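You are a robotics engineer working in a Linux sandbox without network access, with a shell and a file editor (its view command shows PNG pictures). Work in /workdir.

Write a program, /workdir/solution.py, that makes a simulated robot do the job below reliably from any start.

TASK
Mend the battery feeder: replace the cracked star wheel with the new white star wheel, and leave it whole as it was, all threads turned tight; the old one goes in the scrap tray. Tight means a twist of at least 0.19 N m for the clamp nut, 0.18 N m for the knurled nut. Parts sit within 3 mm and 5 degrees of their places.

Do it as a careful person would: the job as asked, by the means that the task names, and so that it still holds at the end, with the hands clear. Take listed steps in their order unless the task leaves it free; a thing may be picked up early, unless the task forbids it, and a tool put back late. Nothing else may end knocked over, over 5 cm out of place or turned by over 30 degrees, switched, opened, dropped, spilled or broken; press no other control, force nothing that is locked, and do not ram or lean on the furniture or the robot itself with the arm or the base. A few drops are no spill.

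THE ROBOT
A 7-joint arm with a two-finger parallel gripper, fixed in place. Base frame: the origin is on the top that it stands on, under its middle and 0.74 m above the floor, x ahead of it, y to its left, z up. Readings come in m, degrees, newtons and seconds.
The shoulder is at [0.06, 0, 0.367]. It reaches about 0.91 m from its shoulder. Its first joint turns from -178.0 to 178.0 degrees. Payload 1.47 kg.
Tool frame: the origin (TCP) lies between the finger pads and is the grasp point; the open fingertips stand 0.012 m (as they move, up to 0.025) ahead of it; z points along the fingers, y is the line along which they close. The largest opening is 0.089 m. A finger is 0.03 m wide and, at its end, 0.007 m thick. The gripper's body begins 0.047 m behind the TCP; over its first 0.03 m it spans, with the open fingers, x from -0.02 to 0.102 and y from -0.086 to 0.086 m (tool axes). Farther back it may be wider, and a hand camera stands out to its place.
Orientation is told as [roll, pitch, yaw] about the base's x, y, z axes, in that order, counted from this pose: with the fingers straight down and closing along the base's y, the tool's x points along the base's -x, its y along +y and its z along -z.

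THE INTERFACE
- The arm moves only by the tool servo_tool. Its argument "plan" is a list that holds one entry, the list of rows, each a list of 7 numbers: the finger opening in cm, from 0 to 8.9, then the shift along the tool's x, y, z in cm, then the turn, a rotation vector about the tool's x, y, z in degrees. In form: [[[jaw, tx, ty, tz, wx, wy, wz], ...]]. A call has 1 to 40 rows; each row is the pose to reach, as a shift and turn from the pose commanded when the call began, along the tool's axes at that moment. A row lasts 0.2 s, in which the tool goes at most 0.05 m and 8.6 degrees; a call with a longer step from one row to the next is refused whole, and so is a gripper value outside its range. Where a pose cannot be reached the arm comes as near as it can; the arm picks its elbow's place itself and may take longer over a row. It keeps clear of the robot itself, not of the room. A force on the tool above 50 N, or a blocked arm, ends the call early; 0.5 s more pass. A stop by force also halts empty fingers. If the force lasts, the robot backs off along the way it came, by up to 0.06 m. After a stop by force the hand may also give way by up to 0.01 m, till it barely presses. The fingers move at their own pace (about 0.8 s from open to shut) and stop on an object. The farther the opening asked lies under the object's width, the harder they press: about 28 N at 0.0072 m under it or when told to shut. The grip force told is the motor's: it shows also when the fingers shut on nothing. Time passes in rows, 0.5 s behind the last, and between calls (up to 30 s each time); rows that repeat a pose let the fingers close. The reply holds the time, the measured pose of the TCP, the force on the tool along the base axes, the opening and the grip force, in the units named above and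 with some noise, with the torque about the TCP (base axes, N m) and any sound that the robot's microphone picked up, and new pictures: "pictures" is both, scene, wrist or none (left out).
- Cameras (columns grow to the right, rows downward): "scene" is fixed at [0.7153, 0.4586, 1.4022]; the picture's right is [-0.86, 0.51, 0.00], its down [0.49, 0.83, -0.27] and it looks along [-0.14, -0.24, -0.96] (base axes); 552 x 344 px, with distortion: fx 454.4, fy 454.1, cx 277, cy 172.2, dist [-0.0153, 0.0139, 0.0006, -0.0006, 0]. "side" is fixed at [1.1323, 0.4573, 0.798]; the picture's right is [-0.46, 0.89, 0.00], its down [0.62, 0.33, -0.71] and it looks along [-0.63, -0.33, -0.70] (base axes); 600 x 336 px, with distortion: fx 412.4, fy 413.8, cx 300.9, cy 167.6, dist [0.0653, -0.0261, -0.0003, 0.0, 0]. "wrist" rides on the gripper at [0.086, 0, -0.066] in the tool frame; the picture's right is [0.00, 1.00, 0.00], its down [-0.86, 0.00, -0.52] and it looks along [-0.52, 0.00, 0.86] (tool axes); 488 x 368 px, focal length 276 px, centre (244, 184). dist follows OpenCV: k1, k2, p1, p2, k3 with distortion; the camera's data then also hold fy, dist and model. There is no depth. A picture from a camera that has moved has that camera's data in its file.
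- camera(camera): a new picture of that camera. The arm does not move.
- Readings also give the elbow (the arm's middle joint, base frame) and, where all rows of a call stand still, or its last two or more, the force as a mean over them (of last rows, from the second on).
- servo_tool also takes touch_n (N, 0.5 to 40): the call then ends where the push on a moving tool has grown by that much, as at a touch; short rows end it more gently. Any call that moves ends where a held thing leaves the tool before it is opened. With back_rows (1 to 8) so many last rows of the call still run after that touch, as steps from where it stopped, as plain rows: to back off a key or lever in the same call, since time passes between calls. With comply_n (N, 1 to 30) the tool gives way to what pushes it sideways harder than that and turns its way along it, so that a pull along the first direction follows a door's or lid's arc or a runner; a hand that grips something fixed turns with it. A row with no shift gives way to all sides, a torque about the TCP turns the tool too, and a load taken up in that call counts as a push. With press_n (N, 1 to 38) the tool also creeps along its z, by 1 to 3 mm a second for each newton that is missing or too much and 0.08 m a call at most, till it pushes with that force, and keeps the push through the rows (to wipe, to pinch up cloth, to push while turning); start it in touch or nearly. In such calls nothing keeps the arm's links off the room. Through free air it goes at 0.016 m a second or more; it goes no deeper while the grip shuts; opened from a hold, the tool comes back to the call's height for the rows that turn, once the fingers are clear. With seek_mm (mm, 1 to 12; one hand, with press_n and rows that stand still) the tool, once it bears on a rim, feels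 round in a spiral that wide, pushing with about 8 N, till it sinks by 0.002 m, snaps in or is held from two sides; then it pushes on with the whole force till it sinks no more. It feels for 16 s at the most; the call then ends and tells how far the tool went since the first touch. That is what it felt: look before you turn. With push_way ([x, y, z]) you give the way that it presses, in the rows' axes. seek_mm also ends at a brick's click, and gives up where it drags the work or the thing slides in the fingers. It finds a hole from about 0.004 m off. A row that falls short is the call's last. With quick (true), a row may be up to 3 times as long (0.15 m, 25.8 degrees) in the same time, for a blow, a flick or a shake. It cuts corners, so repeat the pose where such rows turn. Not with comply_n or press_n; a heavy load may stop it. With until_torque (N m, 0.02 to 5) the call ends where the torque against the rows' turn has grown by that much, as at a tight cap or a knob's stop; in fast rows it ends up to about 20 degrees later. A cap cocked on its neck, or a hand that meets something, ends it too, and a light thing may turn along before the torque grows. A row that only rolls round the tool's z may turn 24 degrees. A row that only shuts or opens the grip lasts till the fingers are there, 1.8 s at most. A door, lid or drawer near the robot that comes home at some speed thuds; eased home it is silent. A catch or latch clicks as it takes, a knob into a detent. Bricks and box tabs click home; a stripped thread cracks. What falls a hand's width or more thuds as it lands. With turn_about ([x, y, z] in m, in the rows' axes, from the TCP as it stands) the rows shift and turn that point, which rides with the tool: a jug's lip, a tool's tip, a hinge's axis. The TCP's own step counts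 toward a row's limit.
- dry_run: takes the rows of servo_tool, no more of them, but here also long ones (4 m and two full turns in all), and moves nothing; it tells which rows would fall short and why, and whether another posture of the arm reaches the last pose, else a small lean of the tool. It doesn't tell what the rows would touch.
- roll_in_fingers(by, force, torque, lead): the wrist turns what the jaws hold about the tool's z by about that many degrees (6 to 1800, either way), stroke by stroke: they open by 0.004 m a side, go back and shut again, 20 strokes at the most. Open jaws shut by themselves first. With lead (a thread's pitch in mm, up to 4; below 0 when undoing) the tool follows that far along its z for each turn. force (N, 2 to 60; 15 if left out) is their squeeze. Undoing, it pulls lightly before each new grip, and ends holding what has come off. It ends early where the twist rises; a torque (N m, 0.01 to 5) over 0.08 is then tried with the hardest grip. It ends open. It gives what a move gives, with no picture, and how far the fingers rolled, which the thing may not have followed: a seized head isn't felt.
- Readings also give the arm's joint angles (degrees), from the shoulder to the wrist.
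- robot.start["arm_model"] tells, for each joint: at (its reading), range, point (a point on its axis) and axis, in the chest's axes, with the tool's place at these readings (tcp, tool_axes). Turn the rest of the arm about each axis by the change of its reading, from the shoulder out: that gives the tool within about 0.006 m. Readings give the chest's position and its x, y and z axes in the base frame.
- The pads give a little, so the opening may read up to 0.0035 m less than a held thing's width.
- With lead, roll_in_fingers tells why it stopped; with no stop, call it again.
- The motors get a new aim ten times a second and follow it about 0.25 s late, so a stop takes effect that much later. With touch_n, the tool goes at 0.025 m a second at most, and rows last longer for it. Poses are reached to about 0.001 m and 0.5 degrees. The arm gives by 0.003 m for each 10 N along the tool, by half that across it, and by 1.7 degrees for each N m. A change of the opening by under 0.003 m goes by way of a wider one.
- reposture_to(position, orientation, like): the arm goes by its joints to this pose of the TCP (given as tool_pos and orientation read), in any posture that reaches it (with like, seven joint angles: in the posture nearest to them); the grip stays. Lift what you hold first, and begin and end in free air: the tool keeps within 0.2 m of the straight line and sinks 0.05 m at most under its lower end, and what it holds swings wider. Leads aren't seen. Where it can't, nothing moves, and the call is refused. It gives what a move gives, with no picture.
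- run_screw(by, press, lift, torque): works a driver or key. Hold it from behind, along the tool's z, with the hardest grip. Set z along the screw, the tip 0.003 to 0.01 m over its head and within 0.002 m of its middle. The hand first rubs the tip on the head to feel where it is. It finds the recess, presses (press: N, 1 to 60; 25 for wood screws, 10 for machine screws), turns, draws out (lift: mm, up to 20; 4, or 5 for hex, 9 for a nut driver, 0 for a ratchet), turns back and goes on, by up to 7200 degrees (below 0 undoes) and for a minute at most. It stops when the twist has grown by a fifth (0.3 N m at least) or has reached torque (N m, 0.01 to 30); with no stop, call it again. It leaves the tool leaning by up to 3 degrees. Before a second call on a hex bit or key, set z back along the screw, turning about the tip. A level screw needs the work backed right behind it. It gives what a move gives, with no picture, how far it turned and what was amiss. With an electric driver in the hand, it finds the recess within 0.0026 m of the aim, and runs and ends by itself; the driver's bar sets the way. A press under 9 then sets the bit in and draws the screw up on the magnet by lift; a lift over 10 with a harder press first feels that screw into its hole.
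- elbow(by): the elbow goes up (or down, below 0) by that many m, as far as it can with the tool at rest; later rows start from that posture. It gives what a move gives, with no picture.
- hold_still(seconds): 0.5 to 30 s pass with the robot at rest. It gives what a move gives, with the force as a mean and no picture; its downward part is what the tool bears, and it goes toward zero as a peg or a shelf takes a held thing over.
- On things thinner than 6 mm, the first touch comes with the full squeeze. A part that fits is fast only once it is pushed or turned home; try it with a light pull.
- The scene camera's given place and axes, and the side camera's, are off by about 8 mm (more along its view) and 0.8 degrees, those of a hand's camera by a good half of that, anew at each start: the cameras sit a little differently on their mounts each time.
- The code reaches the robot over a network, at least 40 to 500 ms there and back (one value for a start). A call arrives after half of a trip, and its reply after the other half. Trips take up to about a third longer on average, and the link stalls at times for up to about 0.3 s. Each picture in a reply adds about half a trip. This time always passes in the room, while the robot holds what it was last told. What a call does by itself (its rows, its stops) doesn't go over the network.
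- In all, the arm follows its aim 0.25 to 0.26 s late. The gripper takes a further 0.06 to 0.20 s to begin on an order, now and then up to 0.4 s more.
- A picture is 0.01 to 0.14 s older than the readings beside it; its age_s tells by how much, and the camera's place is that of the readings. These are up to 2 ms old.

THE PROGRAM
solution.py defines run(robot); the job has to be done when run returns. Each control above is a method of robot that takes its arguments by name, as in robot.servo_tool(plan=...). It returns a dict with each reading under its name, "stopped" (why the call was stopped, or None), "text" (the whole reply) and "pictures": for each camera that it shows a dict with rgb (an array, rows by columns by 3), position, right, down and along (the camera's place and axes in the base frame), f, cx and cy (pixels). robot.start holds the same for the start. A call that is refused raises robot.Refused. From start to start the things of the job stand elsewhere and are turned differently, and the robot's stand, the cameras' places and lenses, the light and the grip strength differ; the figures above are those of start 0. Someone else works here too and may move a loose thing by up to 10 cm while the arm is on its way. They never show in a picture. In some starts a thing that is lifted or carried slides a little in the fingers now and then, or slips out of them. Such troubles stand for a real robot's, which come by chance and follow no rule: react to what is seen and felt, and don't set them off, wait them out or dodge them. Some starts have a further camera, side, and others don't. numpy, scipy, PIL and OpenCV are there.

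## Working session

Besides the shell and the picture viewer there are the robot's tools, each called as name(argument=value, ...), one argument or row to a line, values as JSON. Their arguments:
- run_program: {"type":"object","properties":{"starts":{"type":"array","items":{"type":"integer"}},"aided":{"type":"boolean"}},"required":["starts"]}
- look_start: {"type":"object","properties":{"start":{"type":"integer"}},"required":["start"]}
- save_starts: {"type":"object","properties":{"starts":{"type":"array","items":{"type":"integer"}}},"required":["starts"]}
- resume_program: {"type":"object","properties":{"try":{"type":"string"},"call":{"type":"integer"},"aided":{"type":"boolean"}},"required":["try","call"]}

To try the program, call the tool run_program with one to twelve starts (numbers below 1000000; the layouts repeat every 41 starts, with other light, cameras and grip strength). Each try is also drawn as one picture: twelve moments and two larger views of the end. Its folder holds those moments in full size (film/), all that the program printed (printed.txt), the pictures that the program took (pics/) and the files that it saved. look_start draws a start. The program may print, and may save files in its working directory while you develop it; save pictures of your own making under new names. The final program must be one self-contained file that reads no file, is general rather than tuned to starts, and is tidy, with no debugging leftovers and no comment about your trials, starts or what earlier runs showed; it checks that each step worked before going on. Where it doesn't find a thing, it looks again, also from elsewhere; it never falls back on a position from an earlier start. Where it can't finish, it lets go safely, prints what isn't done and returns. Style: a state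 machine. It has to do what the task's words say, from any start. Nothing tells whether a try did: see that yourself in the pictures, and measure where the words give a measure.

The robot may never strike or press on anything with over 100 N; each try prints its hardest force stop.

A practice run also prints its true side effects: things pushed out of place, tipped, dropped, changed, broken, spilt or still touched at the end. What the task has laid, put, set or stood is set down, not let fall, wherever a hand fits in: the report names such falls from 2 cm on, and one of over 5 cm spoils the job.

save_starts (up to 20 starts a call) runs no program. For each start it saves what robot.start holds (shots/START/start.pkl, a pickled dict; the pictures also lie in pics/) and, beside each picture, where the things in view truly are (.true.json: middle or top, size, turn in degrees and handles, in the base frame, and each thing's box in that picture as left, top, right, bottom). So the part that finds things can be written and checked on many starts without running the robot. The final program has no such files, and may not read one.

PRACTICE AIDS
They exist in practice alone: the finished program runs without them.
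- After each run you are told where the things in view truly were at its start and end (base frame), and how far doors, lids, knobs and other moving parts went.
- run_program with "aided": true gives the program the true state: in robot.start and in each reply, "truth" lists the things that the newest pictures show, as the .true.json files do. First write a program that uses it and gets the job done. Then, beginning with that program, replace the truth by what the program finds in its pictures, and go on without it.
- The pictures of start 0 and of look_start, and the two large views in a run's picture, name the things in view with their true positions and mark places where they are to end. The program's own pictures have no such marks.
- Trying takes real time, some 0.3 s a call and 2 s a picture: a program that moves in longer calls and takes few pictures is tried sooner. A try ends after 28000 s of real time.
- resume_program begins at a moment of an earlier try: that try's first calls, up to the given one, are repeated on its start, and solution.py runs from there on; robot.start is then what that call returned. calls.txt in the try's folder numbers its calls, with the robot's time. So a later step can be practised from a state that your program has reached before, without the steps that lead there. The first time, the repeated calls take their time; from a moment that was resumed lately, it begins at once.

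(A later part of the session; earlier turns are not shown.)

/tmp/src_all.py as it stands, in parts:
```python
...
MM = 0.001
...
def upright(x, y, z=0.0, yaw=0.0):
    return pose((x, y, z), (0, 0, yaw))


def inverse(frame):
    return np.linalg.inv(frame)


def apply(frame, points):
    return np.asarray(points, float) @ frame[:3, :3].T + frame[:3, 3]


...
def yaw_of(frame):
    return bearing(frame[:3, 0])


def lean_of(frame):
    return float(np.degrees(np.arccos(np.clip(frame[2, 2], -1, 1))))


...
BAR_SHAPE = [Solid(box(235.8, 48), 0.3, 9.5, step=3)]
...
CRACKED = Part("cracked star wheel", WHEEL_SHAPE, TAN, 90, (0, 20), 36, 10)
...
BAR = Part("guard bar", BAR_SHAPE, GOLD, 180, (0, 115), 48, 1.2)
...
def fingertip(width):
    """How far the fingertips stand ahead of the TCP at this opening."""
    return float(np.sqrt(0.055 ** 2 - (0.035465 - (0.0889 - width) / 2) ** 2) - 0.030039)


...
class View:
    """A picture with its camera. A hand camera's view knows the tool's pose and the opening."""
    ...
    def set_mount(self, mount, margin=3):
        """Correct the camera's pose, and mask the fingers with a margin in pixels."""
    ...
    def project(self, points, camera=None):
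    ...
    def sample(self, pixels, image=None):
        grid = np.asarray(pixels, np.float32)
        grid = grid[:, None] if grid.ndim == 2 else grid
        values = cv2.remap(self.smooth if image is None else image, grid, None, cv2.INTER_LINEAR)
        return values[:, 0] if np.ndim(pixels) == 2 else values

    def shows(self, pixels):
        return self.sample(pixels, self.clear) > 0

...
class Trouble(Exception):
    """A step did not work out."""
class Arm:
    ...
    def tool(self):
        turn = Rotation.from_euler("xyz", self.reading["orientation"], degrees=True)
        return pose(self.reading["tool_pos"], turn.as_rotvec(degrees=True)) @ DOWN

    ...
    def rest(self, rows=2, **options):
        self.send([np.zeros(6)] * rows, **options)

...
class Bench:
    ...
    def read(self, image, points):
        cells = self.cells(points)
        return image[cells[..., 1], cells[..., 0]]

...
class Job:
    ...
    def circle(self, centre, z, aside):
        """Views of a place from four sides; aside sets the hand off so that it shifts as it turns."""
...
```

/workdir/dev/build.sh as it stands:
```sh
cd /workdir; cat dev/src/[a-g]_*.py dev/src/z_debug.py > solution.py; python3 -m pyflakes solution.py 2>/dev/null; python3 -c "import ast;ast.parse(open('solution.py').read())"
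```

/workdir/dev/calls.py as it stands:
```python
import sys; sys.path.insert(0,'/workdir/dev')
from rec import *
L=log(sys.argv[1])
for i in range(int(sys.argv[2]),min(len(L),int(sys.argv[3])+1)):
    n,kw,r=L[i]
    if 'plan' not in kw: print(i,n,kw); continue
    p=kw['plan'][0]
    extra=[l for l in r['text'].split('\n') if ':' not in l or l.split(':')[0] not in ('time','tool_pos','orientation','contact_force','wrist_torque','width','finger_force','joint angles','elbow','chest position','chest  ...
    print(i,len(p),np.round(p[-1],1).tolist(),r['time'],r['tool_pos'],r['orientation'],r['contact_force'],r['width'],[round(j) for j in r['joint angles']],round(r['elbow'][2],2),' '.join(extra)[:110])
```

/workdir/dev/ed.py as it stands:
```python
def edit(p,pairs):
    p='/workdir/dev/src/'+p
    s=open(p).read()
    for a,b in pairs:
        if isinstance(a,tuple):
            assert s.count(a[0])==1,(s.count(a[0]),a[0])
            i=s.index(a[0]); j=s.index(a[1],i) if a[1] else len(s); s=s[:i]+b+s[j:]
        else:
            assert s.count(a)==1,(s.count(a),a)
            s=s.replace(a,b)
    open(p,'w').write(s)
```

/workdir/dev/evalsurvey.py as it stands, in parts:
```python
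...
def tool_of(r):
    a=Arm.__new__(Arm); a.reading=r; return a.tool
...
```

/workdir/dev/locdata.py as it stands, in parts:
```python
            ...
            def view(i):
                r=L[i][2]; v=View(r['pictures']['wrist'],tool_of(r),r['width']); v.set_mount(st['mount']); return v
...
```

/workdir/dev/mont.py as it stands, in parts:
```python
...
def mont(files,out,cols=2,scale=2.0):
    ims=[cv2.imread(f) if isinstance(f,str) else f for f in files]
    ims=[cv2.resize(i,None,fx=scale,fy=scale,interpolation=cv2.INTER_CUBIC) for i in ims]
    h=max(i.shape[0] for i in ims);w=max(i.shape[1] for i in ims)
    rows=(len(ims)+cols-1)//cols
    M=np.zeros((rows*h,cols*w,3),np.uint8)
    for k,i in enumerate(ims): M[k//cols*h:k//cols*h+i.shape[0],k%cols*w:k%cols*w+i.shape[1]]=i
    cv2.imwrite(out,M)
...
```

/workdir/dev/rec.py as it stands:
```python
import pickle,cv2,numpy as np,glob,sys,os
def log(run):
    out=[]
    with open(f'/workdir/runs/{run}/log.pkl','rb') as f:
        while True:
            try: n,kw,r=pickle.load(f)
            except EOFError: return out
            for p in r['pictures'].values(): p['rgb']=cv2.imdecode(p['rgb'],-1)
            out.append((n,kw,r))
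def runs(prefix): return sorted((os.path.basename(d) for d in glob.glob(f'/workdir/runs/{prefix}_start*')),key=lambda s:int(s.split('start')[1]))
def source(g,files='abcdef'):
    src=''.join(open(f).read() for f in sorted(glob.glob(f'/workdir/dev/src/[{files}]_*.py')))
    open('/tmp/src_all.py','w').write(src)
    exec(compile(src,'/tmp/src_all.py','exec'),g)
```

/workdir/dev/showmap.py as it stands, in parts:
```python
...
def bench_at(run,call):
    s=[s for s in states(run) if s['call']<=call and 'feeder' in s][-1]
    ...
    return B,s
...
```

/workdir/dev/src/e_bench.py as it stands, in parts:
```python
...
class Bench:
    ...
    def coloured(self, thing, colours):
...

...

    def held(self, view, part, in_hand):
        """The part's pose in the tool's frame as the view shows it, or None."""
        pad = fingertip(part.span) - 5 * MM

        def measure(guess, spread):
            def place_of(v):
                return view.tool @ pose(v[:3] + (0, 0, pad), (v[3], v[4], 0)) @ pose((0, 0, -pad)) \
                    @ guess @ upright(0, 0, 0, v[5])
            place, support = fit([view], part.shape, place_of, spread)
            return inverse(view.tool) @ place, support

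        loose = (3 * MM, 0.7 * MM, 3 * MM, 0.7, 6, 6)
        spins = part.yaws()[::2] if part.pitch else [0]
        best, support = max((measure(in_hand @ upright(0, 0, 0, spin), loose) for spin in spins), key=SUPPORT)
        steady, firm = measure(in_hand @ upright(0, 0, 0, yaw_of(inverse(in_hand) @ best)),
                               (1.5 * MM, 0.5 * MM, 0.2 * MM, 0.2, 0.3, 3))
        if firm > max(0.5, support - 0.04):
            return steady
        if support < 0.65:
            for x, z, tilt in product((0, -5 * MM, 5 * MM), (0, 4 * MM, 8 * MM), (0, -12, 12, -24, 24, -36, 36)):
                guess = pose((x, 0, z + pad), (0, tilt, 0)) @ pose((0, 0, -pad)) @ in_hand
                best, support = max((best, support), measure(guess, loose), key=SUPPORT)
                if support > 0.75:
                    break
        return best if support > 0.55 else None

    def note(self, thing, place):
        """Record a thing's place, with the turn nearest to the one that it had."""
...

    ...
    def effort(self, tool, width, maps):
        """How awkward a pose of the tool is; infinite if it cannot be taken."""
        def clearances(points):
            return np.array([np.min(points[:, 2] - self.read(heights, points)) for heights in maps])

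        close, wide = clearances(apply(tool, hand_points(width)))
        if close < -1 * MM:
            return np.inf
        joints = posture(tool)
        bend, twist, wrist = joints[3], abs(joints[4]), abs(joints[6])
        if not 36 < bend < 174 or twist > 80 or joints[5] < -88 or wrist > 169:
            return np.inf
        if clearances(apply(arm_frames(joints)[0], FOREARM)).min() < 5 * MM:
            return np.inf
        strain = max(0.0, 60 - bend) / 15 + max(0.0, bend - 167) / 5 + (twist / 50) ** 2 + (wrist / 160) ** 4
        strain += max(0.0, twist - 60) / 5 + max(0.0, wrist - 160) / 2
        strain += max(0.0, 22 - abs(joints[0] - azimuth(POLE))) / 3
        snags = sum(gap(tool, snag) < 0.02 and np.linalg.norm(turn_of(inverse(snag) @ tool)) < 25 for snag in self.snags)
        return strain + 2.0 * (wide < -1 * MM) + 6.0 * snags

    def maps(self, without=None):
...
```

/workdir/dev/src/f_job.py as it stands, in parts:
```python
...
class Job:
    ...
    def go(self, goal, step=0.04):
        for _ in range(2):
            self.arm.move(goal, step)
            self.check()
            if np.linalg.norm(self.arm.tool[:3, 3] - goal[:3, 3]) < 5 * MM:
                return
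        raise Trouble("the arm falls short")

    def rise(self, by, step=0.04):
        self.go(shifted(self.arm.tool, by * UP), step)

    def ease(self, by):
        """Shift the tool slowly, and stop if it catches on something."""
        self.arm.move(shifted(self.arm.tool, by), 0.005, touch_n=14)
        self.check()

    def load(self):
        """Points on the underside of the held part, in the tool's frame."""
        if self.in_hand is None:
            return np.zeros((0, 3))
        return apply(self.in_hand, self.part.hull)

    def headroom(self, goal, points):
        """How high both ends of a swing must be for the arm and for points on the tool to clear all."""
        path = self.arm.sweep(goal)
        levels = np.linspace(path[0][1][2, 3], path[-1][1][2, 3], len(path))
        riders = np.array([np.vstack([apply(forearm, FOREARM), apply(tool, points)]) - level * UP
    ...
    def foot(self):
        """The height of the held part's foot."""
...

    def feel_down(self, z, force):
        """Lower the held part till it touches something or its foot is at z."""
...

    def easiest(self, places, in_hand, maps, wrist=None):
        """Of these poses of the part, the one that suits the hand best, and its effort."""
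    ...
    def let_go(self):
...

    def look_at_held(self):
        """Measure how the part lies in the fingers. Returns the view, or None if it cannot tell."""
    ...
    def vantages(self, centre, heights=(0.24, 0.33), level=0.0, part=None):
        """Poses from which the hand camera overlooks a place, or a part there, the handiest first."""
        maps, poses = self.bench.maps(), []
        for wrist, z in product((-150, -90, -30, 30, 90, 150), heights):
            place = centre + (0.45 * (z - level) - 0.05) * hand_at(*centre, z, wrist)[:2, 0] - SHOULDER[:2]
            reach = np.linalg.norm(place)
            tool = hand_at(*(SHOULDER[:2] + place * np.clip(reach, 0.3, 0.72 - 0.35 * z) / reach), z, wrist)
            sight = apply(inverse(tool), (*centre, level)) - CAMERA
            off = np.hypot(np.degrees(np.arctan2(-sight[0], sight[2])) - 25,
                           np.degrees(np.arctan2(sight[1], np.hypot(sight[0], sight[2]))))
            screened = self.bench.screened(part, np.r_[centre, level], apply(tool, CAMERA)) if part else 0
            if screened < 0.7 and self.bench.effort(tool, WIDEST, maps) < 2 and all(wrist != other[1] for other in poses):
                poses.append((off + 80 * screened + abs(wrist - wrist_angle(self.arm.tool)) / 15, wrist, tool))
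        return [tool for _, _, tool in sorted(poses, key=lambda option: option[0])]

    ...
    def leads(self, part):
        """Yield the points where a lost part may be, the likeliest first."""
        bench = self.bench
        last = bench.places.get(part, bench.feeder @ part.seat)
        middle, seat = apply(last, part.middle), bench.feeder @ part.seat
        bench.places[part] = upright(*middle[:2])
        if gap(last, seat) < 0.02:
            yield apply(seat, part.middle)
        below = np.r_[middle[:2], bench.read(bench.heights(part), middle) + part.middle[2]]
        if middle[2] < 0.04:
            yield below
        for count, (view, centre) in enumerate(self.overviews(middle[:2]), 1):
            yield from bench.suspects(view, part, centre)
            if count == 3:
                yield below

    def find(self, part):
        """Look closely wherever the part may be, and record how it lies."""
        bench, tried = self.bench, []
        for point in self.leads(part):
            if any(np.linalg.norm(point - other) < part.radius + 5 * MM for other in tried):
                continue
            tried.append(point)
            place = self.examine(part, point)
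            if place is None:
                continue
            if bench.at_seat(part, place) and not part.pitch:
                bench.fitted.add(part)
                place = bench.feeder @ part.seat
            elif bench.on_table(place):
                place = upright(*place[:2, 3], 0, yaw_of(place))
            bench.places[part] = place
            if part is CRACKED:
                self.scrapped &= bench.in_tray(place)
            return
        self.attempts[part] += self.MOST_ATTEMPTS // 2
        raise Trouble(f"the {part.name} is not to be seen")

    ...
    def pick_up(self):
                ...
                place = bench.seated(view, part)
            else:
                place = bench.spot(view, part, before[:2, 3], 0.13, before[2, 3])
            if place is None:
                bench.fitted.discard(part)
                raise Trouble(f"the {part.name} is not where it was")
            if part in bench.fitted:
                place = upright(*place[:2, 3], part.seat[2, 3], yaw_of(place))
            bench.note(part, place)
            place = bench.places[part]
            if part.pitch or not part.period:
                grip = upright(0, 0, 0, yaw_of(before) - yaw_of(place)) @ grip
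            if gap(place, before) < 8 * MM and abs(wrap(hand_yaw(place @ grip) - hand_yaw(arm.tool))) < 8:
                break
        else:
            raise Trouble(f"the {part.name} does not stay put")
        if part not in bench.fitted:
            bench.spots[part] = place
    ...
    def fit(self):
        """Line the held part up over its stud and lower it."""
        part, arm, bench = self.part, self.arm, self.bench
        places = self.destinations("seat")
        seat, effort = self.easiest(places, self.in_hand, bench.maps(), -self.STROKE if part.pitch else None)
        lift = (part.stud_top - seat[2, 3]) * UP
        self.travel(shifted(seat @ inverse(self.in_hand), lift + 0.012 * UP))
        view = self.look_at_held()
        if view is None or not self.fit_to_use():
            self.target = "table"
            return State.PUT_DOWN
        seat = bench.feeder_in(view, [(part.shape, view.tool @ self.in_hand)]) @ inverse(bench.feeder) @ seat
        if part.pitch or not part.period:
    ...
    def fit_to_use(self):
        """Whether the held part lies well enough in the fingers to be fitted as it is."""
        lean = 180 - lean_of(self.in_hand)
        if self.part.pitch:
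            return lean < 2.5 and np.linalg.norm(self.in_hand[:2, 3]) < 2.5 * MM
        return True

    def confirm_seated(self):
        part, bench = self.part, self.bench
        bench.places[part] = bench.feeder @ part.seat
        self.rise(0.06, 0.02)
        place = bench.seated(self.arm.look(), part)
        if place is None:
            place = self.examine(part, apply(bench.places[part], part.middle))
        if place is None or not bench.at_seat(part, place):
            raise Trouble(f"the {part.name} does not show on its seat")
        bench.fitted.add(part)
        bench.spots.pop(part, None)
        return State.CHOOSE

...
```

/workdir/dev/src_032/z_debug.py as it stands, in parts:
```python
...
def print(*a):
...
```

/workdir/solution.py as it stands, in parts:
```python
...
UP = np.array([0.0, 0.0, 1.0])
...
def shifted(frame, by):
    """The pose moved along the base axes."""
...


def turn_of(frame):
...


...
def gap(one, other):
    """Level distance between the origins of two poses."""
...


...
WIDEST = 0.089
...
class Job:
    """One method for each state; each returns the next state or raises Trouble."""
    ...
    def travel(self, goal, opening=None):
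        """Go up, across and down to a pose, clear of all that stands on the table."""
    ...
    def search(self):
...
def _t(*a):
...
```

```bash
cd /workdir; sed -n '/^\[36[0-9] /,/^\[44[0-9] /p' runs/033_start136/trace.txt | cut -c1-190 | head -32; python3 dev/locdata.py 033_start136 395 403 404 405 406
```

```text
[360 774s]   stop: stopped in row 13: the torque grew by the amount asked; the  [0.1911, 0.516, 0.1206] [0.3, -0.3, -0.6] -0.19
[360 774s] TIGHTEN clamp nut seat
[368 786s]   seated clamp nut [0.1, 0.0, 0.2] y14.5 l0.0 sup 0.90
[368 786s]   twists [-0.01, -0.04, 0.24, 0.3, 0.35, 0.0, 0.01, 0.02] grip 0.0
[368 786s] PICK_UP guard bar seat
[371 792s]   spot guard bar [90.3, 614.6, 0.0] y44.9 l0.0 sup 0.95
[377 802s] FIT guard bar seat
[381 808s]   held guard bar [0.7, -0.6, -0.4] y1.0 l3.1 in hand [-3.7, -0.6, 26.5] y179.1 l168.5 sup 0.78
[381 808s]   feeder_in [-0.1, -0.0, 0.0] y0.0 l0.0 sup 0.94
[386 816s]   feel_down foot 116.0 aim 111.0 F [0.0, 0.9, 3.3]
[389 821s]   seated guard bar None sup 0.30
[395 836s]   locate guard bar near [191.0, 517.0, 120.0] [240.7, 568.2, 127.3] y43.7 l9.5 feeder frame [-71.7, -1.3, 127.3] y178.8 l9.5 sup 0.91
[395 836s] PRINT Trouble: the guard bar does not show on its seat.
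[395 836s] RECOVER guard bar seat
[396 847s] SEARCH guard bar seat
[402 858s]   locate guard bar near [191.0, 517.0, 120.0] [240.8, 568.2, 127.4] y43.7 l9.5 feeder frame [-71.7, -1.2, 127.4] y178.8 l9.5 sup 0.91
[402 858s] RETRIEVE guard bar table
[410 882s] PUT_DOWN guard bar table
[413 886s]   held guard bar [-1.3, 0.6, -0.4] y-0.2 l0.1 in hand [-3.3, -0.6, 25.6] y-0.2 l171.6 sup 0.89
[415 892s]   feel_down foot 0.2 aim -6.0 F [-0.4, -1.4, 3.2]
[418 896s]   spot guard bar [90.4, 615.8, 0.0] y44.6 l0.0 sup 0.95
[418 896s] PICK_UP guard bar seat
[420 902s]   spot guard bar [90.6, 616.0, 0.0] y44.6 l0.0 sup 0.94
[427 914s] FIT guard bar seat
[431 923s]   held guard bar [0.2, -0.3, -0.1] y-0.1 l0.0 in hand [-2.6, -0.3, 26.5] y179.8 l171.9 sup 0.88
[431 923s]   feeder_in [-0.0, 0.1, 0.0] y-0.0 l0.0 sup 0.92
[436 932s]   feel_down foot 114.9 aim 111.0 F [0.5, -0.9, -0.7]
[439 936s]   seated guard bar [0.1, -0.2, -0.5] y-0.1 l0.0 sup 0.87
[439 936s] PICK_UP left knurled nut seat
[442 943s]   spot left knurled nut [438.7, 479.4, 0.0] y15.7 l0.0 sup 0.90
395 None [240.7, 568.2, 127.3] y43.7 l9.5 feeder 
```

```bash
cd /workdir; cat > dev/showheld.py <<'E'
import sys; sys.path.insert(0,'/workdir/dev')
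from locdata import *
run=sys.argv[1]; L=rec.log(run); ims=[]
for N in map(int,sys.argv[2:]):
    B,st=bench_at(run,N); r=L[N][2]; v=View(r['pictures']['wrist'],tool_of(r),r['width']); v.set_mount(st['mount'])
    im=v.rgb[...,::-1].astype(np.uint8).copy(); part=TH[st['part']]
    P=v.tool@st['in_hand'] if st['in_hand'] is not None else B.places[part]
    for s in part.shape:
        for p in v.project(apply(P,np.c_[s.points,np.full(len(s.points),s.top)])): cv2.circle(im,tuple(int(x) for x in p),1,(255,0,255),-1)
    ims.append(im)
mont(ims,'v/m.png',3,1.0)
E
python3 dev/showheld.py 033_start136 371 381 431; grep -h 'held guard' runs/024_*/trace.txt runs/032_*/trace.txt runs/033_*/trace.txt | awk '{print $NF}' | sort -n | uniq -c | tr '\n' ' '
```

```text
      1 0.78       1 0.79       1 0.83       3 0.84       6 0.85       8 0.86       3 0.87      10 0.88      15 0.89      11 0.90       8 0.91       4 0.92       1 0.93 
```

View /workdir/v/m.png

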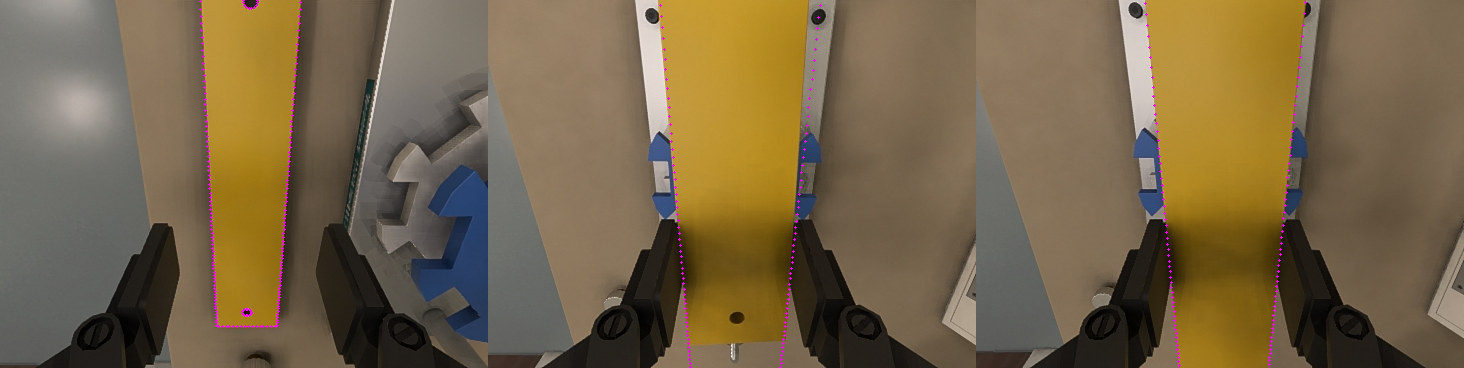

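```bash
cd /workdir; cat > dev/starts.py <<'E'
import sys,re,os; sys.path.insert(0,'/workdir/dev')
import rec,numpy as np
rows=[]
for run in [r for p in sys.argv[1:] for r in rec.runs(p)]:
    if not os.path.exists(f"/workdir/runs/{run}/log.pkl"): continue
    L=rec.log(run); T=open(f'/workdir/runs/{run}/trace.txt').read()
    for m in re.finditer(r'\[(\d+) \d+s\] START_THREAD (\w+).*\n(?:.*stop.*\n)?.*resists_pull (\w+)',T):
        N=int(m[1]); a,b,c=[L[N+k][2] for k in (0,1,2)]
        rows.append((m[2],m[3],np.hypot(*b['contact_force'][:2]),b['contact_force'][2],np.hypot(*c['contact_force'][:2]),c['contact_force'][2],a['tool_pos'][2]*1000,(c['tool_pos'][2]-a['tool_pos'][2])*1000,max(abs(np.array(b['orientation'][:2]))),run,N))
for n in ('clamp','left','right'):
    R=sorted([r for r in rows if r[0]==n],key=lambda r:-r[2]); print(n,len(R)); print(np.percentile(np.array([r[2:9] for r in R]),(0,10,50,90,100),axis=0).round(1))
    for r in R[:7]: print('  ',r[1],np.round(r[2:9],1),r[9:])
E
python3 dev/starts.py 024 028 031 032 033; python3 dev/calls.py 033_start120 404 412 | cut -c1-170
```

```text
clamp 46
[[ 9.000e-01 -5.000e-01  4.000e-01 -4.000e-01  1.254e+02 -3.000e+00
   1.000e-01]
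 [ 1.200e+00  2.000e+00  1.000e+00  1.400e+00  1.264e+02 -1.400e+00
   1.000e-01]
 [ 2.400e+00  4.000e+00  3.000e+00  4.600e+00  1.270e+02 -1.100e+00
   3.000e-01]
 [ 4.100e+00  4.800e+00  6.000e+00  6.400e+00  1.276e+02 -9.000e-01
   5.000e-01]
 [ 6.600e+00  6.200e+00  8.700e+00  7.900e+00  1.307e+02  0.000e+00
   9.000e-01]]
   True [  6.6   3.9   8.4   4.9 127.   -0.8   0.5] ('032_start103', 337)
   False [  6.1   3.8   8.    6.7 127.2   0.    0.5] ('033_start120', 376)
   True [  6.1   4.8   8.7   5.5 127.   -1.    0.4] ('033_start120', 408)
   False [  4.7   2.6   6.    5.9 127.7  -0.4   0.6] ('033_start120', 344)
   True [  4.4   5.3   4.3   6.6 127.   -1.    0.5] ('024_start78', 334)
   True [  3.8   0.8   1.9   4.1 127.1  -1.1   0.4] ('024_start74', 340)
   True [  3.7   6.2   0.9   3.  126.6  -1.1   0.2] ('032_start85', 341)
left 41
[[ 3.000e-01 -2.000e-01  4.000e-01 -4.000e-01  1.586e+02 -2.900e+00
   0.000e+00]
 [ 1.300e+00  9.000e-01  6.000e-01  9.000e-01  1.588e+02 -1.200e+00
   1.000e-01]
 [ 2.000e+00  3.100e+00  2.500e+00  3.300e+00  1.592e+02 -1.000e+00
   3.000e-01]
 [ 3.700e+00  4.500e+00  5.200e+00  5.000e+00  1.598e+02 -8.000e-01
   5.000e-01]
 [ 6.300e+00  5.400e+00  7.100e+00  6.800e+00  1.619e+02 -4.000e-01
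   8.000e-01]]
   True [  6.3   5.4   2.5   2.6 159.5  -1.5   0.5] ('024_start63', 422)
   True [  5.5   5.2   2.    3.2 159.6  -1.1   0.2] ('024_start74', 407)
   True [  4.4   4.5   1.1   2.7 159.2  -1.2   0.5] ('024_start78', 402)
   True [  3.9   2.8   4.4   3.3 160.   -0.9   0.2] ('032_start86', 407)
   True [  3.7   3.    0.6   6.8 159.7  -0.9   0.3] ('033_start118', 421)
   True [ 3.600e+00  3.300e+00  6.700e+00  4.100e+00  1.589e+02 -1.100e+00
  1.000e-01] ('033_start136', 458)
   True [  3.1   1.8   1.6   3.8 158.7  -1.    0.2] ('032_start83', 414)
right 41
[[ 4.000e-01  3.000e-01  6.000e-01 -2.700e+00  1.583e+02 -2.000e+00
   1.000e-01]
 [ 1.000e+00  1.500e+00  1.100e+00  1.800e+00  1.585e+02 -1.200e+00
   1.000e-01]
 [ 2.400e+00  3.900e+00  2.800e+00  4.000e+00  1.591e+02 -1.000e+00
   3.000e-01]
 [ 4.400e+00  5.600e+00  5.200e+00  6.200e+00  1.599e+02 -7.000e-01
   5.000e-01]
 [ 5.500e+00  7.000e+00  5.800e+00  8.300e+00  1.604e+02 -6.000e-01
   1.600e+00]]
   True [  5.5   2.    1.9   3.5 159.   -0.9   0.6] ('024_start72', 453)
   True [  5.2   7.    5.4   6.3 159.4  -1.3   0.3] ('031_start11', 525)
   True [  5.1   0.3   5.8   0.7 158.8  -1.1   0.6] ('033_start111', 470)
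   True [  4.5   5.2   4.6   8.3 159.   -0.9   0.2] ('032_start99', 486)
   True [  4.4   5.8   2.2   1.9 158.4  -1.1   0.5] ('024_start70', 491)
   True [  4.3   0.3   3.2   2.2 159.4  -1.    0.4] ('033_start99', 485)
   True [  3.9   1.2   5.6   3.6 158.4  -0.9   0.2] ('024_start68', 455)
404 3 [0.0, -0.1, -0.0, 0.6, -0.1, -0.8, 0.0] 742.8 [0.1921, 0.5872, 0.1331] [-0.1, -0.4, 45.5] [-0.3, -0.5, -0.9] 0.0364 [78, 39, -1, 95, 0, 46, -148] 0.56 
405 2 [0.0, 0.0, 0.1, 0.4, -0.3, -0.1, 0.0] 743.9 [0.1922, 0.5885, 0.1298] [0.2, -0.9, 45.5] [0.8, -0.5, 0.1] 0.0364 [78, 39, 0, 96, 0, 44, -148] 0.56 
406 2 [0.0, 0.1, -0.0, 0.0, 0.0, 0.4, 0.0] 744.9 [0.1907, 0.5861, 0.129] [0.2, -0.8, 45.5] [0.6, -0.4, -0.5] 0.0364 [78, 39, 0, 96, 0, 44, -148] 0.56 
407 2 [0.0, -0.1, 0.0, -0.0, 0.0, 0.3, 0.0] 745.9 [0.191, 0.5875, 0.1292] [-0.1, -0.3, 45.5] [0.4, -0.8, -0.7] 0.0364 [78, 39, 0, 95, 0, 45, -148] 0.56 
408 5 [0.0, 0.0, 0.0, 1.0, -0.0, -0.0, -0.0] 747.1 [0.1909, 0.5871, 0.127] [-0.1, -0.4, 45.5] [0.1, -1.1, -0.3] 0.0364 [78, 39, 0, 95, 0, 45, -148] 0.56 stopped in row 3:
409 1 [0.0, 0.0, 0.0, 0.2, 0.0, 0.0, 0.0] 747.9 [0.1909, 0.5872, 0.127] [-0.1, -0.4, 45.5] [-1.1, -6.0, 4.8] 0.0364 [78, 40, 0, 95, 0, 45, -148] 0.56 
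410 37 [0.0, 0.0, 0.0, 0.1, 0.0, 0.0, 300.0] 756.0 [0.191, 0.5872, 0.126] [0.1, 0.0, 105.3] [-2.8, -8.2, 5.5] 0.0364 [118, 56, -54, 92, 51, 60, 124] 0.51 
411 4 [0.0, 0.0, 0.0, -0.6, 0.0, 0.0, 0.0] 757.4 [0.191, 0.5872, 0.1261] [0.1, 0.0, 105.3] [-0.5, -3.5, -5.6] 0.0364 [118, 56, -53, 92, 51, 60, 124] 0.51 
412 1 [0.0, 0.0, 0.0, 0.4, 0.0, 0.0, 0.0] 758.2 [0.191, 0.5872, 0.126] [0.1, 0.0, 105.3] [-1.6, -7.2, 1.2] 0.0364 [118, 56, -53, 92, 51, 60, 124] 0.51 
```

```bash
cd /workdir; python3 - <<'E'
import sys; sys.path.insert(0,'/workdir/dev')
from ed import edit
edit('e_bench.py',[
('''    def held(self, view, part, in_hand):
        """The part's pose in the tool's frame as the view shows it, or None."""
        pad = fingertip(part.span) - 5 * MM
''','''    def slid(self, view, place):
        """How far along its length the bar is off this place; an end that shows or is missing tells."""
        along, shifts = np.arange(-220, 221, 2) * MM, np.arange(-110, 111, 2) * MM
        pixels = view.project(apply(place, [(x, 0.012, BAR_SHAPE[0].top) for x in along]))
        inside = np.abs(along - shifts[:, None]) < BAR_SHAPE[0].outline.max()
        wrong = ((inside != self.coloured(BAR, view.sample(pixels))) & view.shows(pixels)).sum(1)
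        return shifts[np.argmin(wrong + 3 * (np.abs(shifts) > MM))]

    def held(self, view, part, in_hand):
        """The part's pose in the tool's frame as the view shows it, or None."""
        pad = fingertip(part.span) - 5 * MM
        if part is BAR:
            in_hand = in_hand @ upright(self.slid(view, view.tool @ in_hand), 0)
''')])
edit('f_job.py',[
(("""        for _ in range(2):
            if self.foot() < seat[2, 3] + 1.5 * MM:""","""    def confirm_seated(self):"""),
'''        for _ in range(2):
            if self.is_down(seat):
                break
            arm.rest(3, press_n=8, seek_mm=3, push_way=(-arm.tool[2, :3]).tolist())
            self.feel_down(seat[2, 3] - 4 * MM, 9)
        else:
            if not self.is_down(seat):
                raise Trouble(f"the {part.name} does not go on")
        self.let_go()
        return self.confirm_seated()

    def is_down(self, seat):
        """Whether the held part has come down to its seat; it may have slid or tipped in the fingers."""
        level = seat[2, 3] + 1.5 * MM
        if self.part is BAR or self.foot() > level:
            if self.look_at_held() is None or lean_of(self.arm.tool @ self.in_hand) > 4:
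                raise Trouble(f"the {self.part.name} has caught on something")
        return self.foot() < level

    def fit_to_use(self):
        """Whether the held part lies well enough in the fingers to be fitted as it is."""
        lean, off = 180 - lean_of(self.in_hand), np.linalg.norm(self.in_hand[:2, 3])
        return lean < 2.5 and off < 2.5 * MM if self.part.pitch else self.part is not BAR or off < 0.015

'''),
("bench.places[part] = upright(*middle[:2])","bench.places[part] = upright(*middle[:2], 0, yaw_of(last))"),
("""            bench.places[part] = place
            if part is CRACKED:""","""            bench.note(part, place)
            if part is CRACKED:"""),
])
E
cat > dev/evalheld.py <<'E'
# replay the in-hand measurement of the bar
import sys; sys.path.insert(0,'/workdir/dev')
from locdata import *
for run in [r for p in sys.argv[2:] for r in rec.runs(p) if os.path.exists(f'/workdir/runs/{r}/log.pkl')][int(sys.argv[1])::2]:
    L=rec.log(run)
    for m in re.finditer(r'\[(\d+) \d+s\]   held guard bar',open(f'/workdir/runs/{run}/trace.txt').read()):
        N=int(m[1]); B,st=bench_at(run,N-1); r=L[N][2]; v=View(r['pictures']['wrist'],tool_of(r),r['width']); v.set_mount(st['mount'])
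        s=B.slid(v,v.tool@st['in_hand']); P=B.held(v,BAR,st['in_hand'])
        d=None if P is None else inverse(st['in_hand'])@P
        print('same' if abs(s)<1e-4 else 'SLID',run,N,round(s*1000),None if P is None else ((d[:3,3]*1000).round(1),round(lean_of(d),1)))
E
sh dev/two.sh dev/evalheld.py 024 028 031 032 033 > /tmp/h.txt; grep -c same /tmp/h.txt; grep -v same /tmp/h.txt
```

```text
90
SLID 033_start136 381 -64 (array([-67.5,  -1.8,  -4.2]), 3.3)
```

```bash
cd /workdir; ls dev; grep -l _restore dev/*; cat dev/mkres*.py 2>/dev/null; cat dev/mkdrop.py; grep -n 'PICK_UP guard bar seat' runs/033_start{108,114,115,111}/trace.txt
```

```text
base.py
build.sh
calls.py
ed.py
evalbench.py
evalcal.py
evaldrag.py
evalheld.py
evalloc.py
evalloc2.py
evalmap.py
evalmove.py
evalplan.py
evalplan2.py
evalseat.py
evalstray.py
evalsurvey.py
evaltray.py
evalturn.py
fit2.py
fit3.py
fit4.py
fitdims.py
geo.py
layouts.py
locdata.py
mkdrop.py
mkresume.py
model.py
mont.py
moves.py
posture.py
presses.py
pulls.py
rec.py
showheld.py
showlog.py
showmap.py
slips.py
src
src_032
starts.py
straydata.py
tr.sh
traydata.py
twists.py
two.sh
dev/mkresume.py
# mkresume.py RUN call [stop] : a practice build that goes on from the state recorded at that call
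import sys,pickle,base64,subprocess; sys.path.insert(0,'/workdir/dev')
run,call=sys.argv[1],int(sys.argv[2]); S=[]
try:
    with open(f'/workdir/runs/{run}/states.pkl','rb') as f:
        while True: S.append(pickle.load(f))
except EOFError: pass
s=[s for s in S if s['call']==call][-1 if len(sys.argv)<4 else 0]; print(s['state'],s['part'],s['lost'])
subprocess.run(['sh','/workdir/dev/build.sh'],check=True,cwd='/workdir')
open('/workdir/solution.py','a').write(f'''
import base64
def _resume(self): _N[0] = {call}; return _restore(self, _pickle.loads(base64.b64decode({base64.b64encode(pickle.dumps(s))!r})))
Job.survey = _resume
''')
# usage: mkdrop.py most stop seed start:part,part:target ...
import sys,pickle,os,numpy as np
N={'rn':'right knurled nut','ln':'left knurled nut','bar':'guard bar','knob':'clamp nut','disc':'clamp disc','blue':'blue star wheel','sp':'spacer','cr':'cracked star wheel','wh':'white star wheel'}
plan={}
for a in sys.argv[4:]:
    s,p,t=a.split(':')
    key=None if s=='*' else tuple(np.round(pickle.load(open(f'/workdir/shots/{s}/start.pkl','rb'))['tool_pos'],3).tolist())
    assert key not in plan,a
    plan[key]=('all' if p=='all' else [N[q] for q in p.split(',')],t)
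os.system('sh /workdir/dev/build.sh')
open('/workdir/solution.py','a').write(f'\nDROP_PLAN={plan!r}\nDROP_MOST={sys.argv[1]}\nDROP_STOP={sys.argv[2]}\nDROP_SEED={sys.argv[3]}\n'+open('/workdir/dev/src/x_drop.py').read())
runs/033_start108/trace.txt:109:[356 657s] PICK_UP guard bar seat
runs/033_start114/trace.txt:109:[371 703s] PICK_UP guard bar seat
runs/033_start115/trace.txt:108:[356 789s] PICK_UP guard bar seat
runs/033_start111/trace.txt:109:[376 826s] PICK_UP guard bar seatgrep: dev/src: Is a directory
grep: dev/src_032: Is a directory
```

```bash
cd /workdir; python3 dev/mkresume.py 033_start108 356 && cat >> solution.py <<'E'
_OFFS=[0.048,-0.06,0.07]
_take=Job.take
def _take2(self,place,tool):
    if self.part is BAR and self.target=='seat' and _OFFS:
        d=_OFFS.pop(0); _t('off-centre',d); by=place[:3,0]*d
        self.travel(shifted(shifted(tool,by),0.06*UP),self.part.opening)
        return _take(self,shifted(place,by),shifted(tool,by))
    return _take(self,place,tool)
Job.take=_take2
E
python3 -c "import solution"
```

```text
pick_up guard bar []
```

resume_program(
  try="033_start108",
  call=356,
)

```text
start 108: the program ran to its end; ended at 991 s after 191 calls; force stops 0; side effects: none; picture: runs/034_start108/film.png
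truly, at the start (base frame, m): star wheel middle [0.254, -0.09, 0.011], turned 160.0 degrees; star wheel middle [0.552, -0.155, 0.069], turned 135.0 degrees; clamp disc middle [0.552, -0.155, 0.085], turned 135.0 degrees; guard bar middle [0.552, -0.155, 0.12], turned 135.0 degrees; clamp nut middle [0.552, -0.155, 0.102], turned 135.0 degrees; knurled nut middle [0.624, -0.228, 0.134], turned 135.0 degrees; knurled nut middle [0.479, -0.083, 0.134], turned 135.0 degrees; cracked star wheel middle [0.552, -0.155, 0.031], turned 135.0 degrees; scrap tray top [0.7, -0.417, 0.004], turned 135.0 degrees; leaflet middle [0.326, -0.459, 0.133], turned 137.0 degrees
truly, at the end (base frame, m): star wheel middle [0.552, -0.156, 0.031], turned -135.0 degrees; star wheel middle [0.552, -0.156, 0.069], turned 135.0 degrees; clamp disc middle [0.552, -0.156, 0.085], turned 137.0 degrees; guard bar middle [0.552, -0.156, 0.12], turned 135.0 degrees; knurled nut middle [0.624, -0.228, 0.134], turned 53.0 degrees; knurled nut middle [0.479, -0.083, 0.134], turned 31.0 degrees; cracked star wheel middle [0.7, -0.419, 0.015], turned 120.0 degrees; scrap tray top [0.7, -0.417, 0.004], turned 135.0 degrees; scrap tray middle [0.7, -0.417, 0.018], turned 135.0 degrees; leaflet middle [0.326, -0.459, 0.133], turned 137.0 degrees
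[547] The feeder is mended and the cracked star wheel is in the scrap tray.
```

```bash
cd /workdir; cut -c1-170 runs/034_start108/trace.txt | head -60
```

```text
[356 657s] PICK_UP guard bar seat
[359 661s]   spot guard bar [649.8, -53.3, 0.0] y134.8 l0.0 sup 0.94
[359 661s] off-centre 0.048
[366 671s] FIT guard bar seat
[370 676s]   held guard bar [-48.0, -0.3, -0.3] y-0.0 l0.1 in hand [45.7, 0.1, 32.8] y-179.5 l171.9 sup 0.89
[370 676s] PUT_DOWN guard bar table
[374 681s]   held guard bar [0.1, -0.2, -0.2] y0.0 l0.0 in hand [45.6, -0.1, 32.9] y-179.6 l171.9 sup 0.88
[376 685s]   feel_down foot -0.3 aim -6.0 F [0.3, -0.3, 0.1]
[379 689s]   spot guard bar [650.7, -53.2, 0.0] y135.0 l0.0 sup 0.94
[379 689s] PICK_UP guard bar seat
[381 692s]   spot guard bar [650.3, -53.2, 0.0] y135.0 l0.0 sup 0.94
[381 692s] off-centre -0.06
[389 705s] FIT guard bar seat
[393 710s]   held guard bar [58.3, -0.1, -0.1] y0.3 l0.0 in hand [-59.6, -0.4, 17.9] y-180.0 l172.2 sup 0.76
[393 710s] PUT_DOWN guard bar table
[397 715s]   held guard bar [1.3, -0.1, -0.2] y-0.0 l0.0 in hand [-61.0, -0.6, 17.9] y-179.9 l172.2 sup 0.84
[399 720s]   feel_down foot -0.1 aim -6.0 F [-0.7, -0.3, -0.3]
[402 723s]   spot guard bar [650.9, -53.7, 0.0] y134.7 l0.0 sup 0.93
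[402 723s] PICK_UP guard bar seat
[404 726s]   spot guard bar [650.6, -53.8, 0.0] y134.8 l0.0 sup 0.95
[404 726s] off-centre 0.07
[412 737s] FIT guard bar seat
[416 742s]   held guard bar [-69.8, -0.3, -0.1] y0.1 l0.1 in hand [67.5, -0.3, 36.0] y179.9 l171.9 sup 0.90
[416 742s] PUT_DOWN guard bar table
[420 747s]   held guard bar [0.2, -0.3, -0.2] y-0.0 l0.0 in hand [67.2, -0.6, 36.2] y179.9 l171.9 sup 0.90
[422 752s]   feel_down foot -0.4 aim -6.0 F [-0.1, -0.8, -2.0]
[425 755s]   spot guard bar [651.2, -53.8, 0.0] y135.1 l0.0 sup 0.95
[425 755s] PICK_UP guard bar seat
[427 758s]   spot guard bar [651.1, -53.6, 0.0] y135.0 l0.0 sup 0.94
[432 766s] FIT guard bar seat
[436 770s]   held guard bar [0.7, -0.3, -0.2] y0.1 l0.1 in hand [-3.2, -0.3, 26.2] y-179.8 l171.9 sup 0.87
[436 770s]   feeder_in [0.0, 0.0, 0.0] y0.0 l0.0 sup 0.96
[440 777s]   feel_down foot 114.7 aim 111.0 F [0.4, -1.4, -1.0]
[441 778s]   held guard bar [0.1, 0.1, -0.0] y0.0 l0.0 in hand [-3.3, -0.2, 26.2] y-179.9 l171.9 sup 0.88
[444 782s]   seated guard bar [-0.0, -0.5, -0.3] y0.1 l0.0 sup 0.88
[444 782s] PICK_UP left knurled nut seat
[447 786s]   spot left knurled nut [719.5, -237.7, 0.0] y15.8 l0.0 sup 0.82
[454 795s] FIT left knurled nut seat
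[458 803s]   held left knurled nut [0.4, -0.0, -0.0] y19.8 l0.0 in hand [1.0, -0.3, 27.7] y-64.9 l179.9 sup 0.78
[458 803s]   feeder_in [-0.0, 0.2, 0.0] y-0.0 l0.0 sup 0.94
[463 809s]   feel_down foot 130.9 aim 125.0 F [-0.2, 0.4, -0.9]
[463 809s] START_THREAD left knurled nut seat
[467 820s]   resists_pull True
[471 824s] RUN_DOWN left knurled nut seat
[485 874s]   stop: stopped in row 6: the torque grew by the amount asked; the c [0.6243, -0.2272, 0.1529] [-1.1, -0.6, 1.6] -0.07
[485 874s] TIGHTEN left knurled nut seat
[497 886s]   seated left knurled nut [0.1, -0.3, 0.3] y-1.2 l0.0 sup 0.89
[497 886s]   twists [0.01, 0.01, 0.09, 0.16, 0.19, 0.16, 0.26, 0.21, 0.42, -0.04, -0.02, 0.02] grip 0.1
[497 886s] PICK_UP right knurled nut seat
[500 891s]   spot right knurled nut [401.8, -20.1, 0.0] y11.5 l0.0 sup 0.90
[505 898s] FIT right knurled nut seat
[509 905s]   held right knurled nut [-0.0, -0.0, -0.0] y0.5 l0.1 in hand [-0.5, 0.0, 28.4] y-0.4 l179.9 sup 0.89
[509 905s]   feeder_in [-0.1, 0.1, 0.0] y0.0 l0.0 sup 0.91
[514 911s]   feel_down foot 130.9 aim 125.0 F [-0.5, -0.5, 0.6]
[514 911s] START_THREAD right knurled nut seat
[518 922s]   resists_pull True
[519 923s] RUN_DOWN right knurled nut seat
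[533 973s]   stop: stopped in row 6: the torque grew by the amount asked; the c [0.4793, -0.0836, 0.1542] [1.4, -0.1, 0.1] -0.04
[533 973s] TIGHTEN right knurled nut seat
[543 983s]   seated right knurled nut [0.2, 0.0, -0.3] y-3.9 l0.0 sup 0.64
```

```bash
cd /workdir; cat > dev/final.sh <<'E'
cd /workdir; cat dev/src/[a-g]_*.py > solution.py; python3 dev/lint.py
E
cat > dev/lint.py <<'E'
import ast,re,builtins,collections,symtable
src=open('/workdir/solution.py').read(); tree=ast.parse(src)
print(len(src.splitlines()),'lines')
for i,l in enumerate(src.splitlines(),1):
    if len(l)>120 or l.rstrip()!=l: print('long/trailing',i,len(l))
    if re.search(r'open\(|pickle|truth|trial|start \d|debug|TODO|\brun \d',l): print('word',i,l.strip())
loads=collections.Counter()
for n in ast.walk(tree):
    if isinstance(n,ast.Name) and isinstance(n.ctx,ast.Load): loads[n.id]+=1
    if isinstance(n,ast.Attribute) and isinstance(n.ctx,ast.Load): loads[n.attr]+=1
states={t.targets[0].id.lower() for c in tree.body if isinstance(c,ast.ClassDef) and c.name=='State' for t in c.body}
for n in ast.walk(tree):
    names=[]
    if isinstance(n,(ast.FunctionDef,ast.ClassDef)): names=[n.name]
    elif isinstance(n,(ast.Import,ast.ImportFrom)): names=[a.asname or a.name for a in n.names]
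    elif isinstance(n,ast.Name) and isinstance(n.ctx,ast.Store): names=[n.id]
    elif isinstance(n,ast.Attribute) and isinstance(n.ctx,ast.Store): names=[n.attr]
    for m in names:
        if not loads[m] and m not in states and not m.startswith('_'): print('unused',n.lineno,m)
top=symtable.symtable(src,'s','exec'); defined={s.get_name() for s in top.get_symbols() if s.is_assigned() or s.is_imported()}|set(dir(builtins))
def walk(t):
    for s in t.get_symbols():
        if s.is_global() and s.is_referenced() and s.get_name() not in defined: print('undefined',t.get_name(),s.get_name())
    for c in t.get_children(): walk(c)
walk(top)
for f in ast.walk(tree):
    if isinstance(f,ast.FunctionDef):
        used={n.id for n in ast.walk(f) if isinstance(n,ast.Name) and isinstance(n.ctx,ast.Load)}
        for m in {n.id for n in ast.walk(f) if isinstance(n,ast.Name) and isinstance(n.ctx,ast.Store)}|{a.arg for a in f.args.args}:
            if m not in used and m not in('_','self'): print('unused local',f.name,m)
E
sh dev/final.sh
```

```text
1976 lines
long/trailing 1080 121
long/trailing 1520 122
word 1691 self.swing_open(self.STROKE, z + np.clip(7 * MM - rise, 0, 0.9 * lead * stroke))
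word 1694 def swing_open(self, wrist, z):
word 1891 self.swing_open(-self.STROKE, max(z, lowest))
word 1905 self.swing_open(-30, (part.seat @ part.grip(0))[2, 3] + 0.5 * MM)
unused local fit effort
```

```bash
cd /workdir; python3 - <<'E'
import sys; sys.path.insert(0,'/workdir/dev')
from ed import edit
edit('e_bench.py',[
("""        snags = sum(gap(tool, snag) < 0.02 and np.linalg.norm(turn_of(inverse(snag) @ tool)) < 25 for snag in self.snags)
""","""        snags = sum(gap(tool, snag) < 0.02 and np.linalg.norm(turn_of(inverse(snag) @ tool)) < 25
                    for snag in self.snags)
""")])
edit('f_job.py',[
("""            if screened < 0.7 and self.bench.effort(tool, WIDEST, maps) < 2 and all(wrist != other[1] for other in poses):
""","""            fresh = all(wrist != other for _, other, _ in poses)
            if fresh and screened < 0.7 and self.bench.effort(tool, WIDEST, maps) < 2:
"""),
("seat, effort = self.easiest(places, self.in_hand","seat, _ = self.easiest(places, self.in_hand"),
("""        return lean < 2.5 and off < 2.5 * MM if self.part.pitch else self.part is not BAR or off < 0.015
""","""        if self.part.pitch:
            return lean < 2.5 and off < 2.5 * MM
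        return self.part is not BAR or off < 0.015
"""),
(("""        for _ in range(2):
            if self.is_down(seat):""","""        self.let_go()
        return self.confirm_seated()

    def is_down"""),
"""        seeks = 0
        while not self.is_down(seat):
            if seeks == 2:
                raise Trouble(f"the {part.name} does not go on")
            seeks += 1
            arm.rest(3, press_n=8, seek_mm=3, push_way=(-arm.tool[2, :3]).tolist())
            self.feel_down(seat[2, 3] - 4 * MM, 9)
"""),
])
E
sh dev/final.sh | grep -v swing_open; python3 -c "import solution; print('imports')"; sed -n '/    def fit(self):/,/    def confirm_seated/p' solution.py; cp solution.py dev/final_035.py; md5sum solution.py
```

```text
1979 lines
imports
    def fit(self):
        """Line the held part up over its stud and lower it."""
        part, arm, bench = self.part, self.arm, self.bench
        places = self.destinations("seat")
        seat, _ = self.easiest(places, self.in_hand, bench.maps(), -self.STROKE if part.pitch else None)
        lift = (part.stud_top - seat[2, 3]) * UP
        self.travel(shifted(seat @ inverse(self.in_hand), lift + 0.012 * UP))
        view = self.look_at_held()
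        if view is None or not self.fit_to_use():
            self.target = "table"
            return State.PUT_DOWN
        seat = bench.feeder_in(view, [(part.shape, view.tool @ self.in_hand)]) @ inverse(bench.feeder) @ seat
        if part.pitch or not part.period:
            seat = seat @ upright(0, 0, 0, hand_yaw(arm.tool) - hand_yaw(seat @ inverse(self.in_hand)))
        home = seat @ inverse(self.in_hand)
        self.go(shifted(home, lift + 7 * MM * UP), 0.004)
        self.settle(shifted(home, lift + 3 * MM * UP))
        self.stud = seat[:2, 3]
        if part.pitch:
            self.feel_down(seat[2, 3], 4)
            return State.START_THREAD
        self.feel_down(seat[2, 3] - 4 * MM, 9)
        seeks = 0
        while not self.is_down(seat):
            if seeks == 2:
                raise Trouble(f"the {part.name} does not go on")
            seeks += 1
            arm.rest(3, press_n=8, seek_mm=3, push_way=(-arm.tool[2, :3]).tolist())
            self.feel_down(seat[2, 3] - 4 * MM, 9)
        self.let_go()
        return self.confirm_seated()

    def is_down(self, seat):
        """Whether the held part has come down to its seat; it may have slid or tipped in the fingers."""
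        level = seat[2, 3] + 1.5 * MM
        if self.part is BAR or self.foot() > level:
            if self.look_at_held() is None or lean_of(self.arm.tool @ self.in_hand) > 4:
                raise Trouble(f"the {self.part.name} has caught on something")
        return self.foot() < level

    def fit_to_use(self):
        """Whether the held part lies well enough in the fingers to be fitted as it is."""
        lean, off = 180 - lean_of(self.in_hand), np.linalg.norm(self.in_hand[:2, 3])
        if self.part.pitch:
            return lean < 2.5 and off < 2.5 * MM
        return self.part is not BAR or off < 0.015

    def confirm_seated(self):
eabd06c676aaf7cac0bb7b607a9efc7f  solution.py
```

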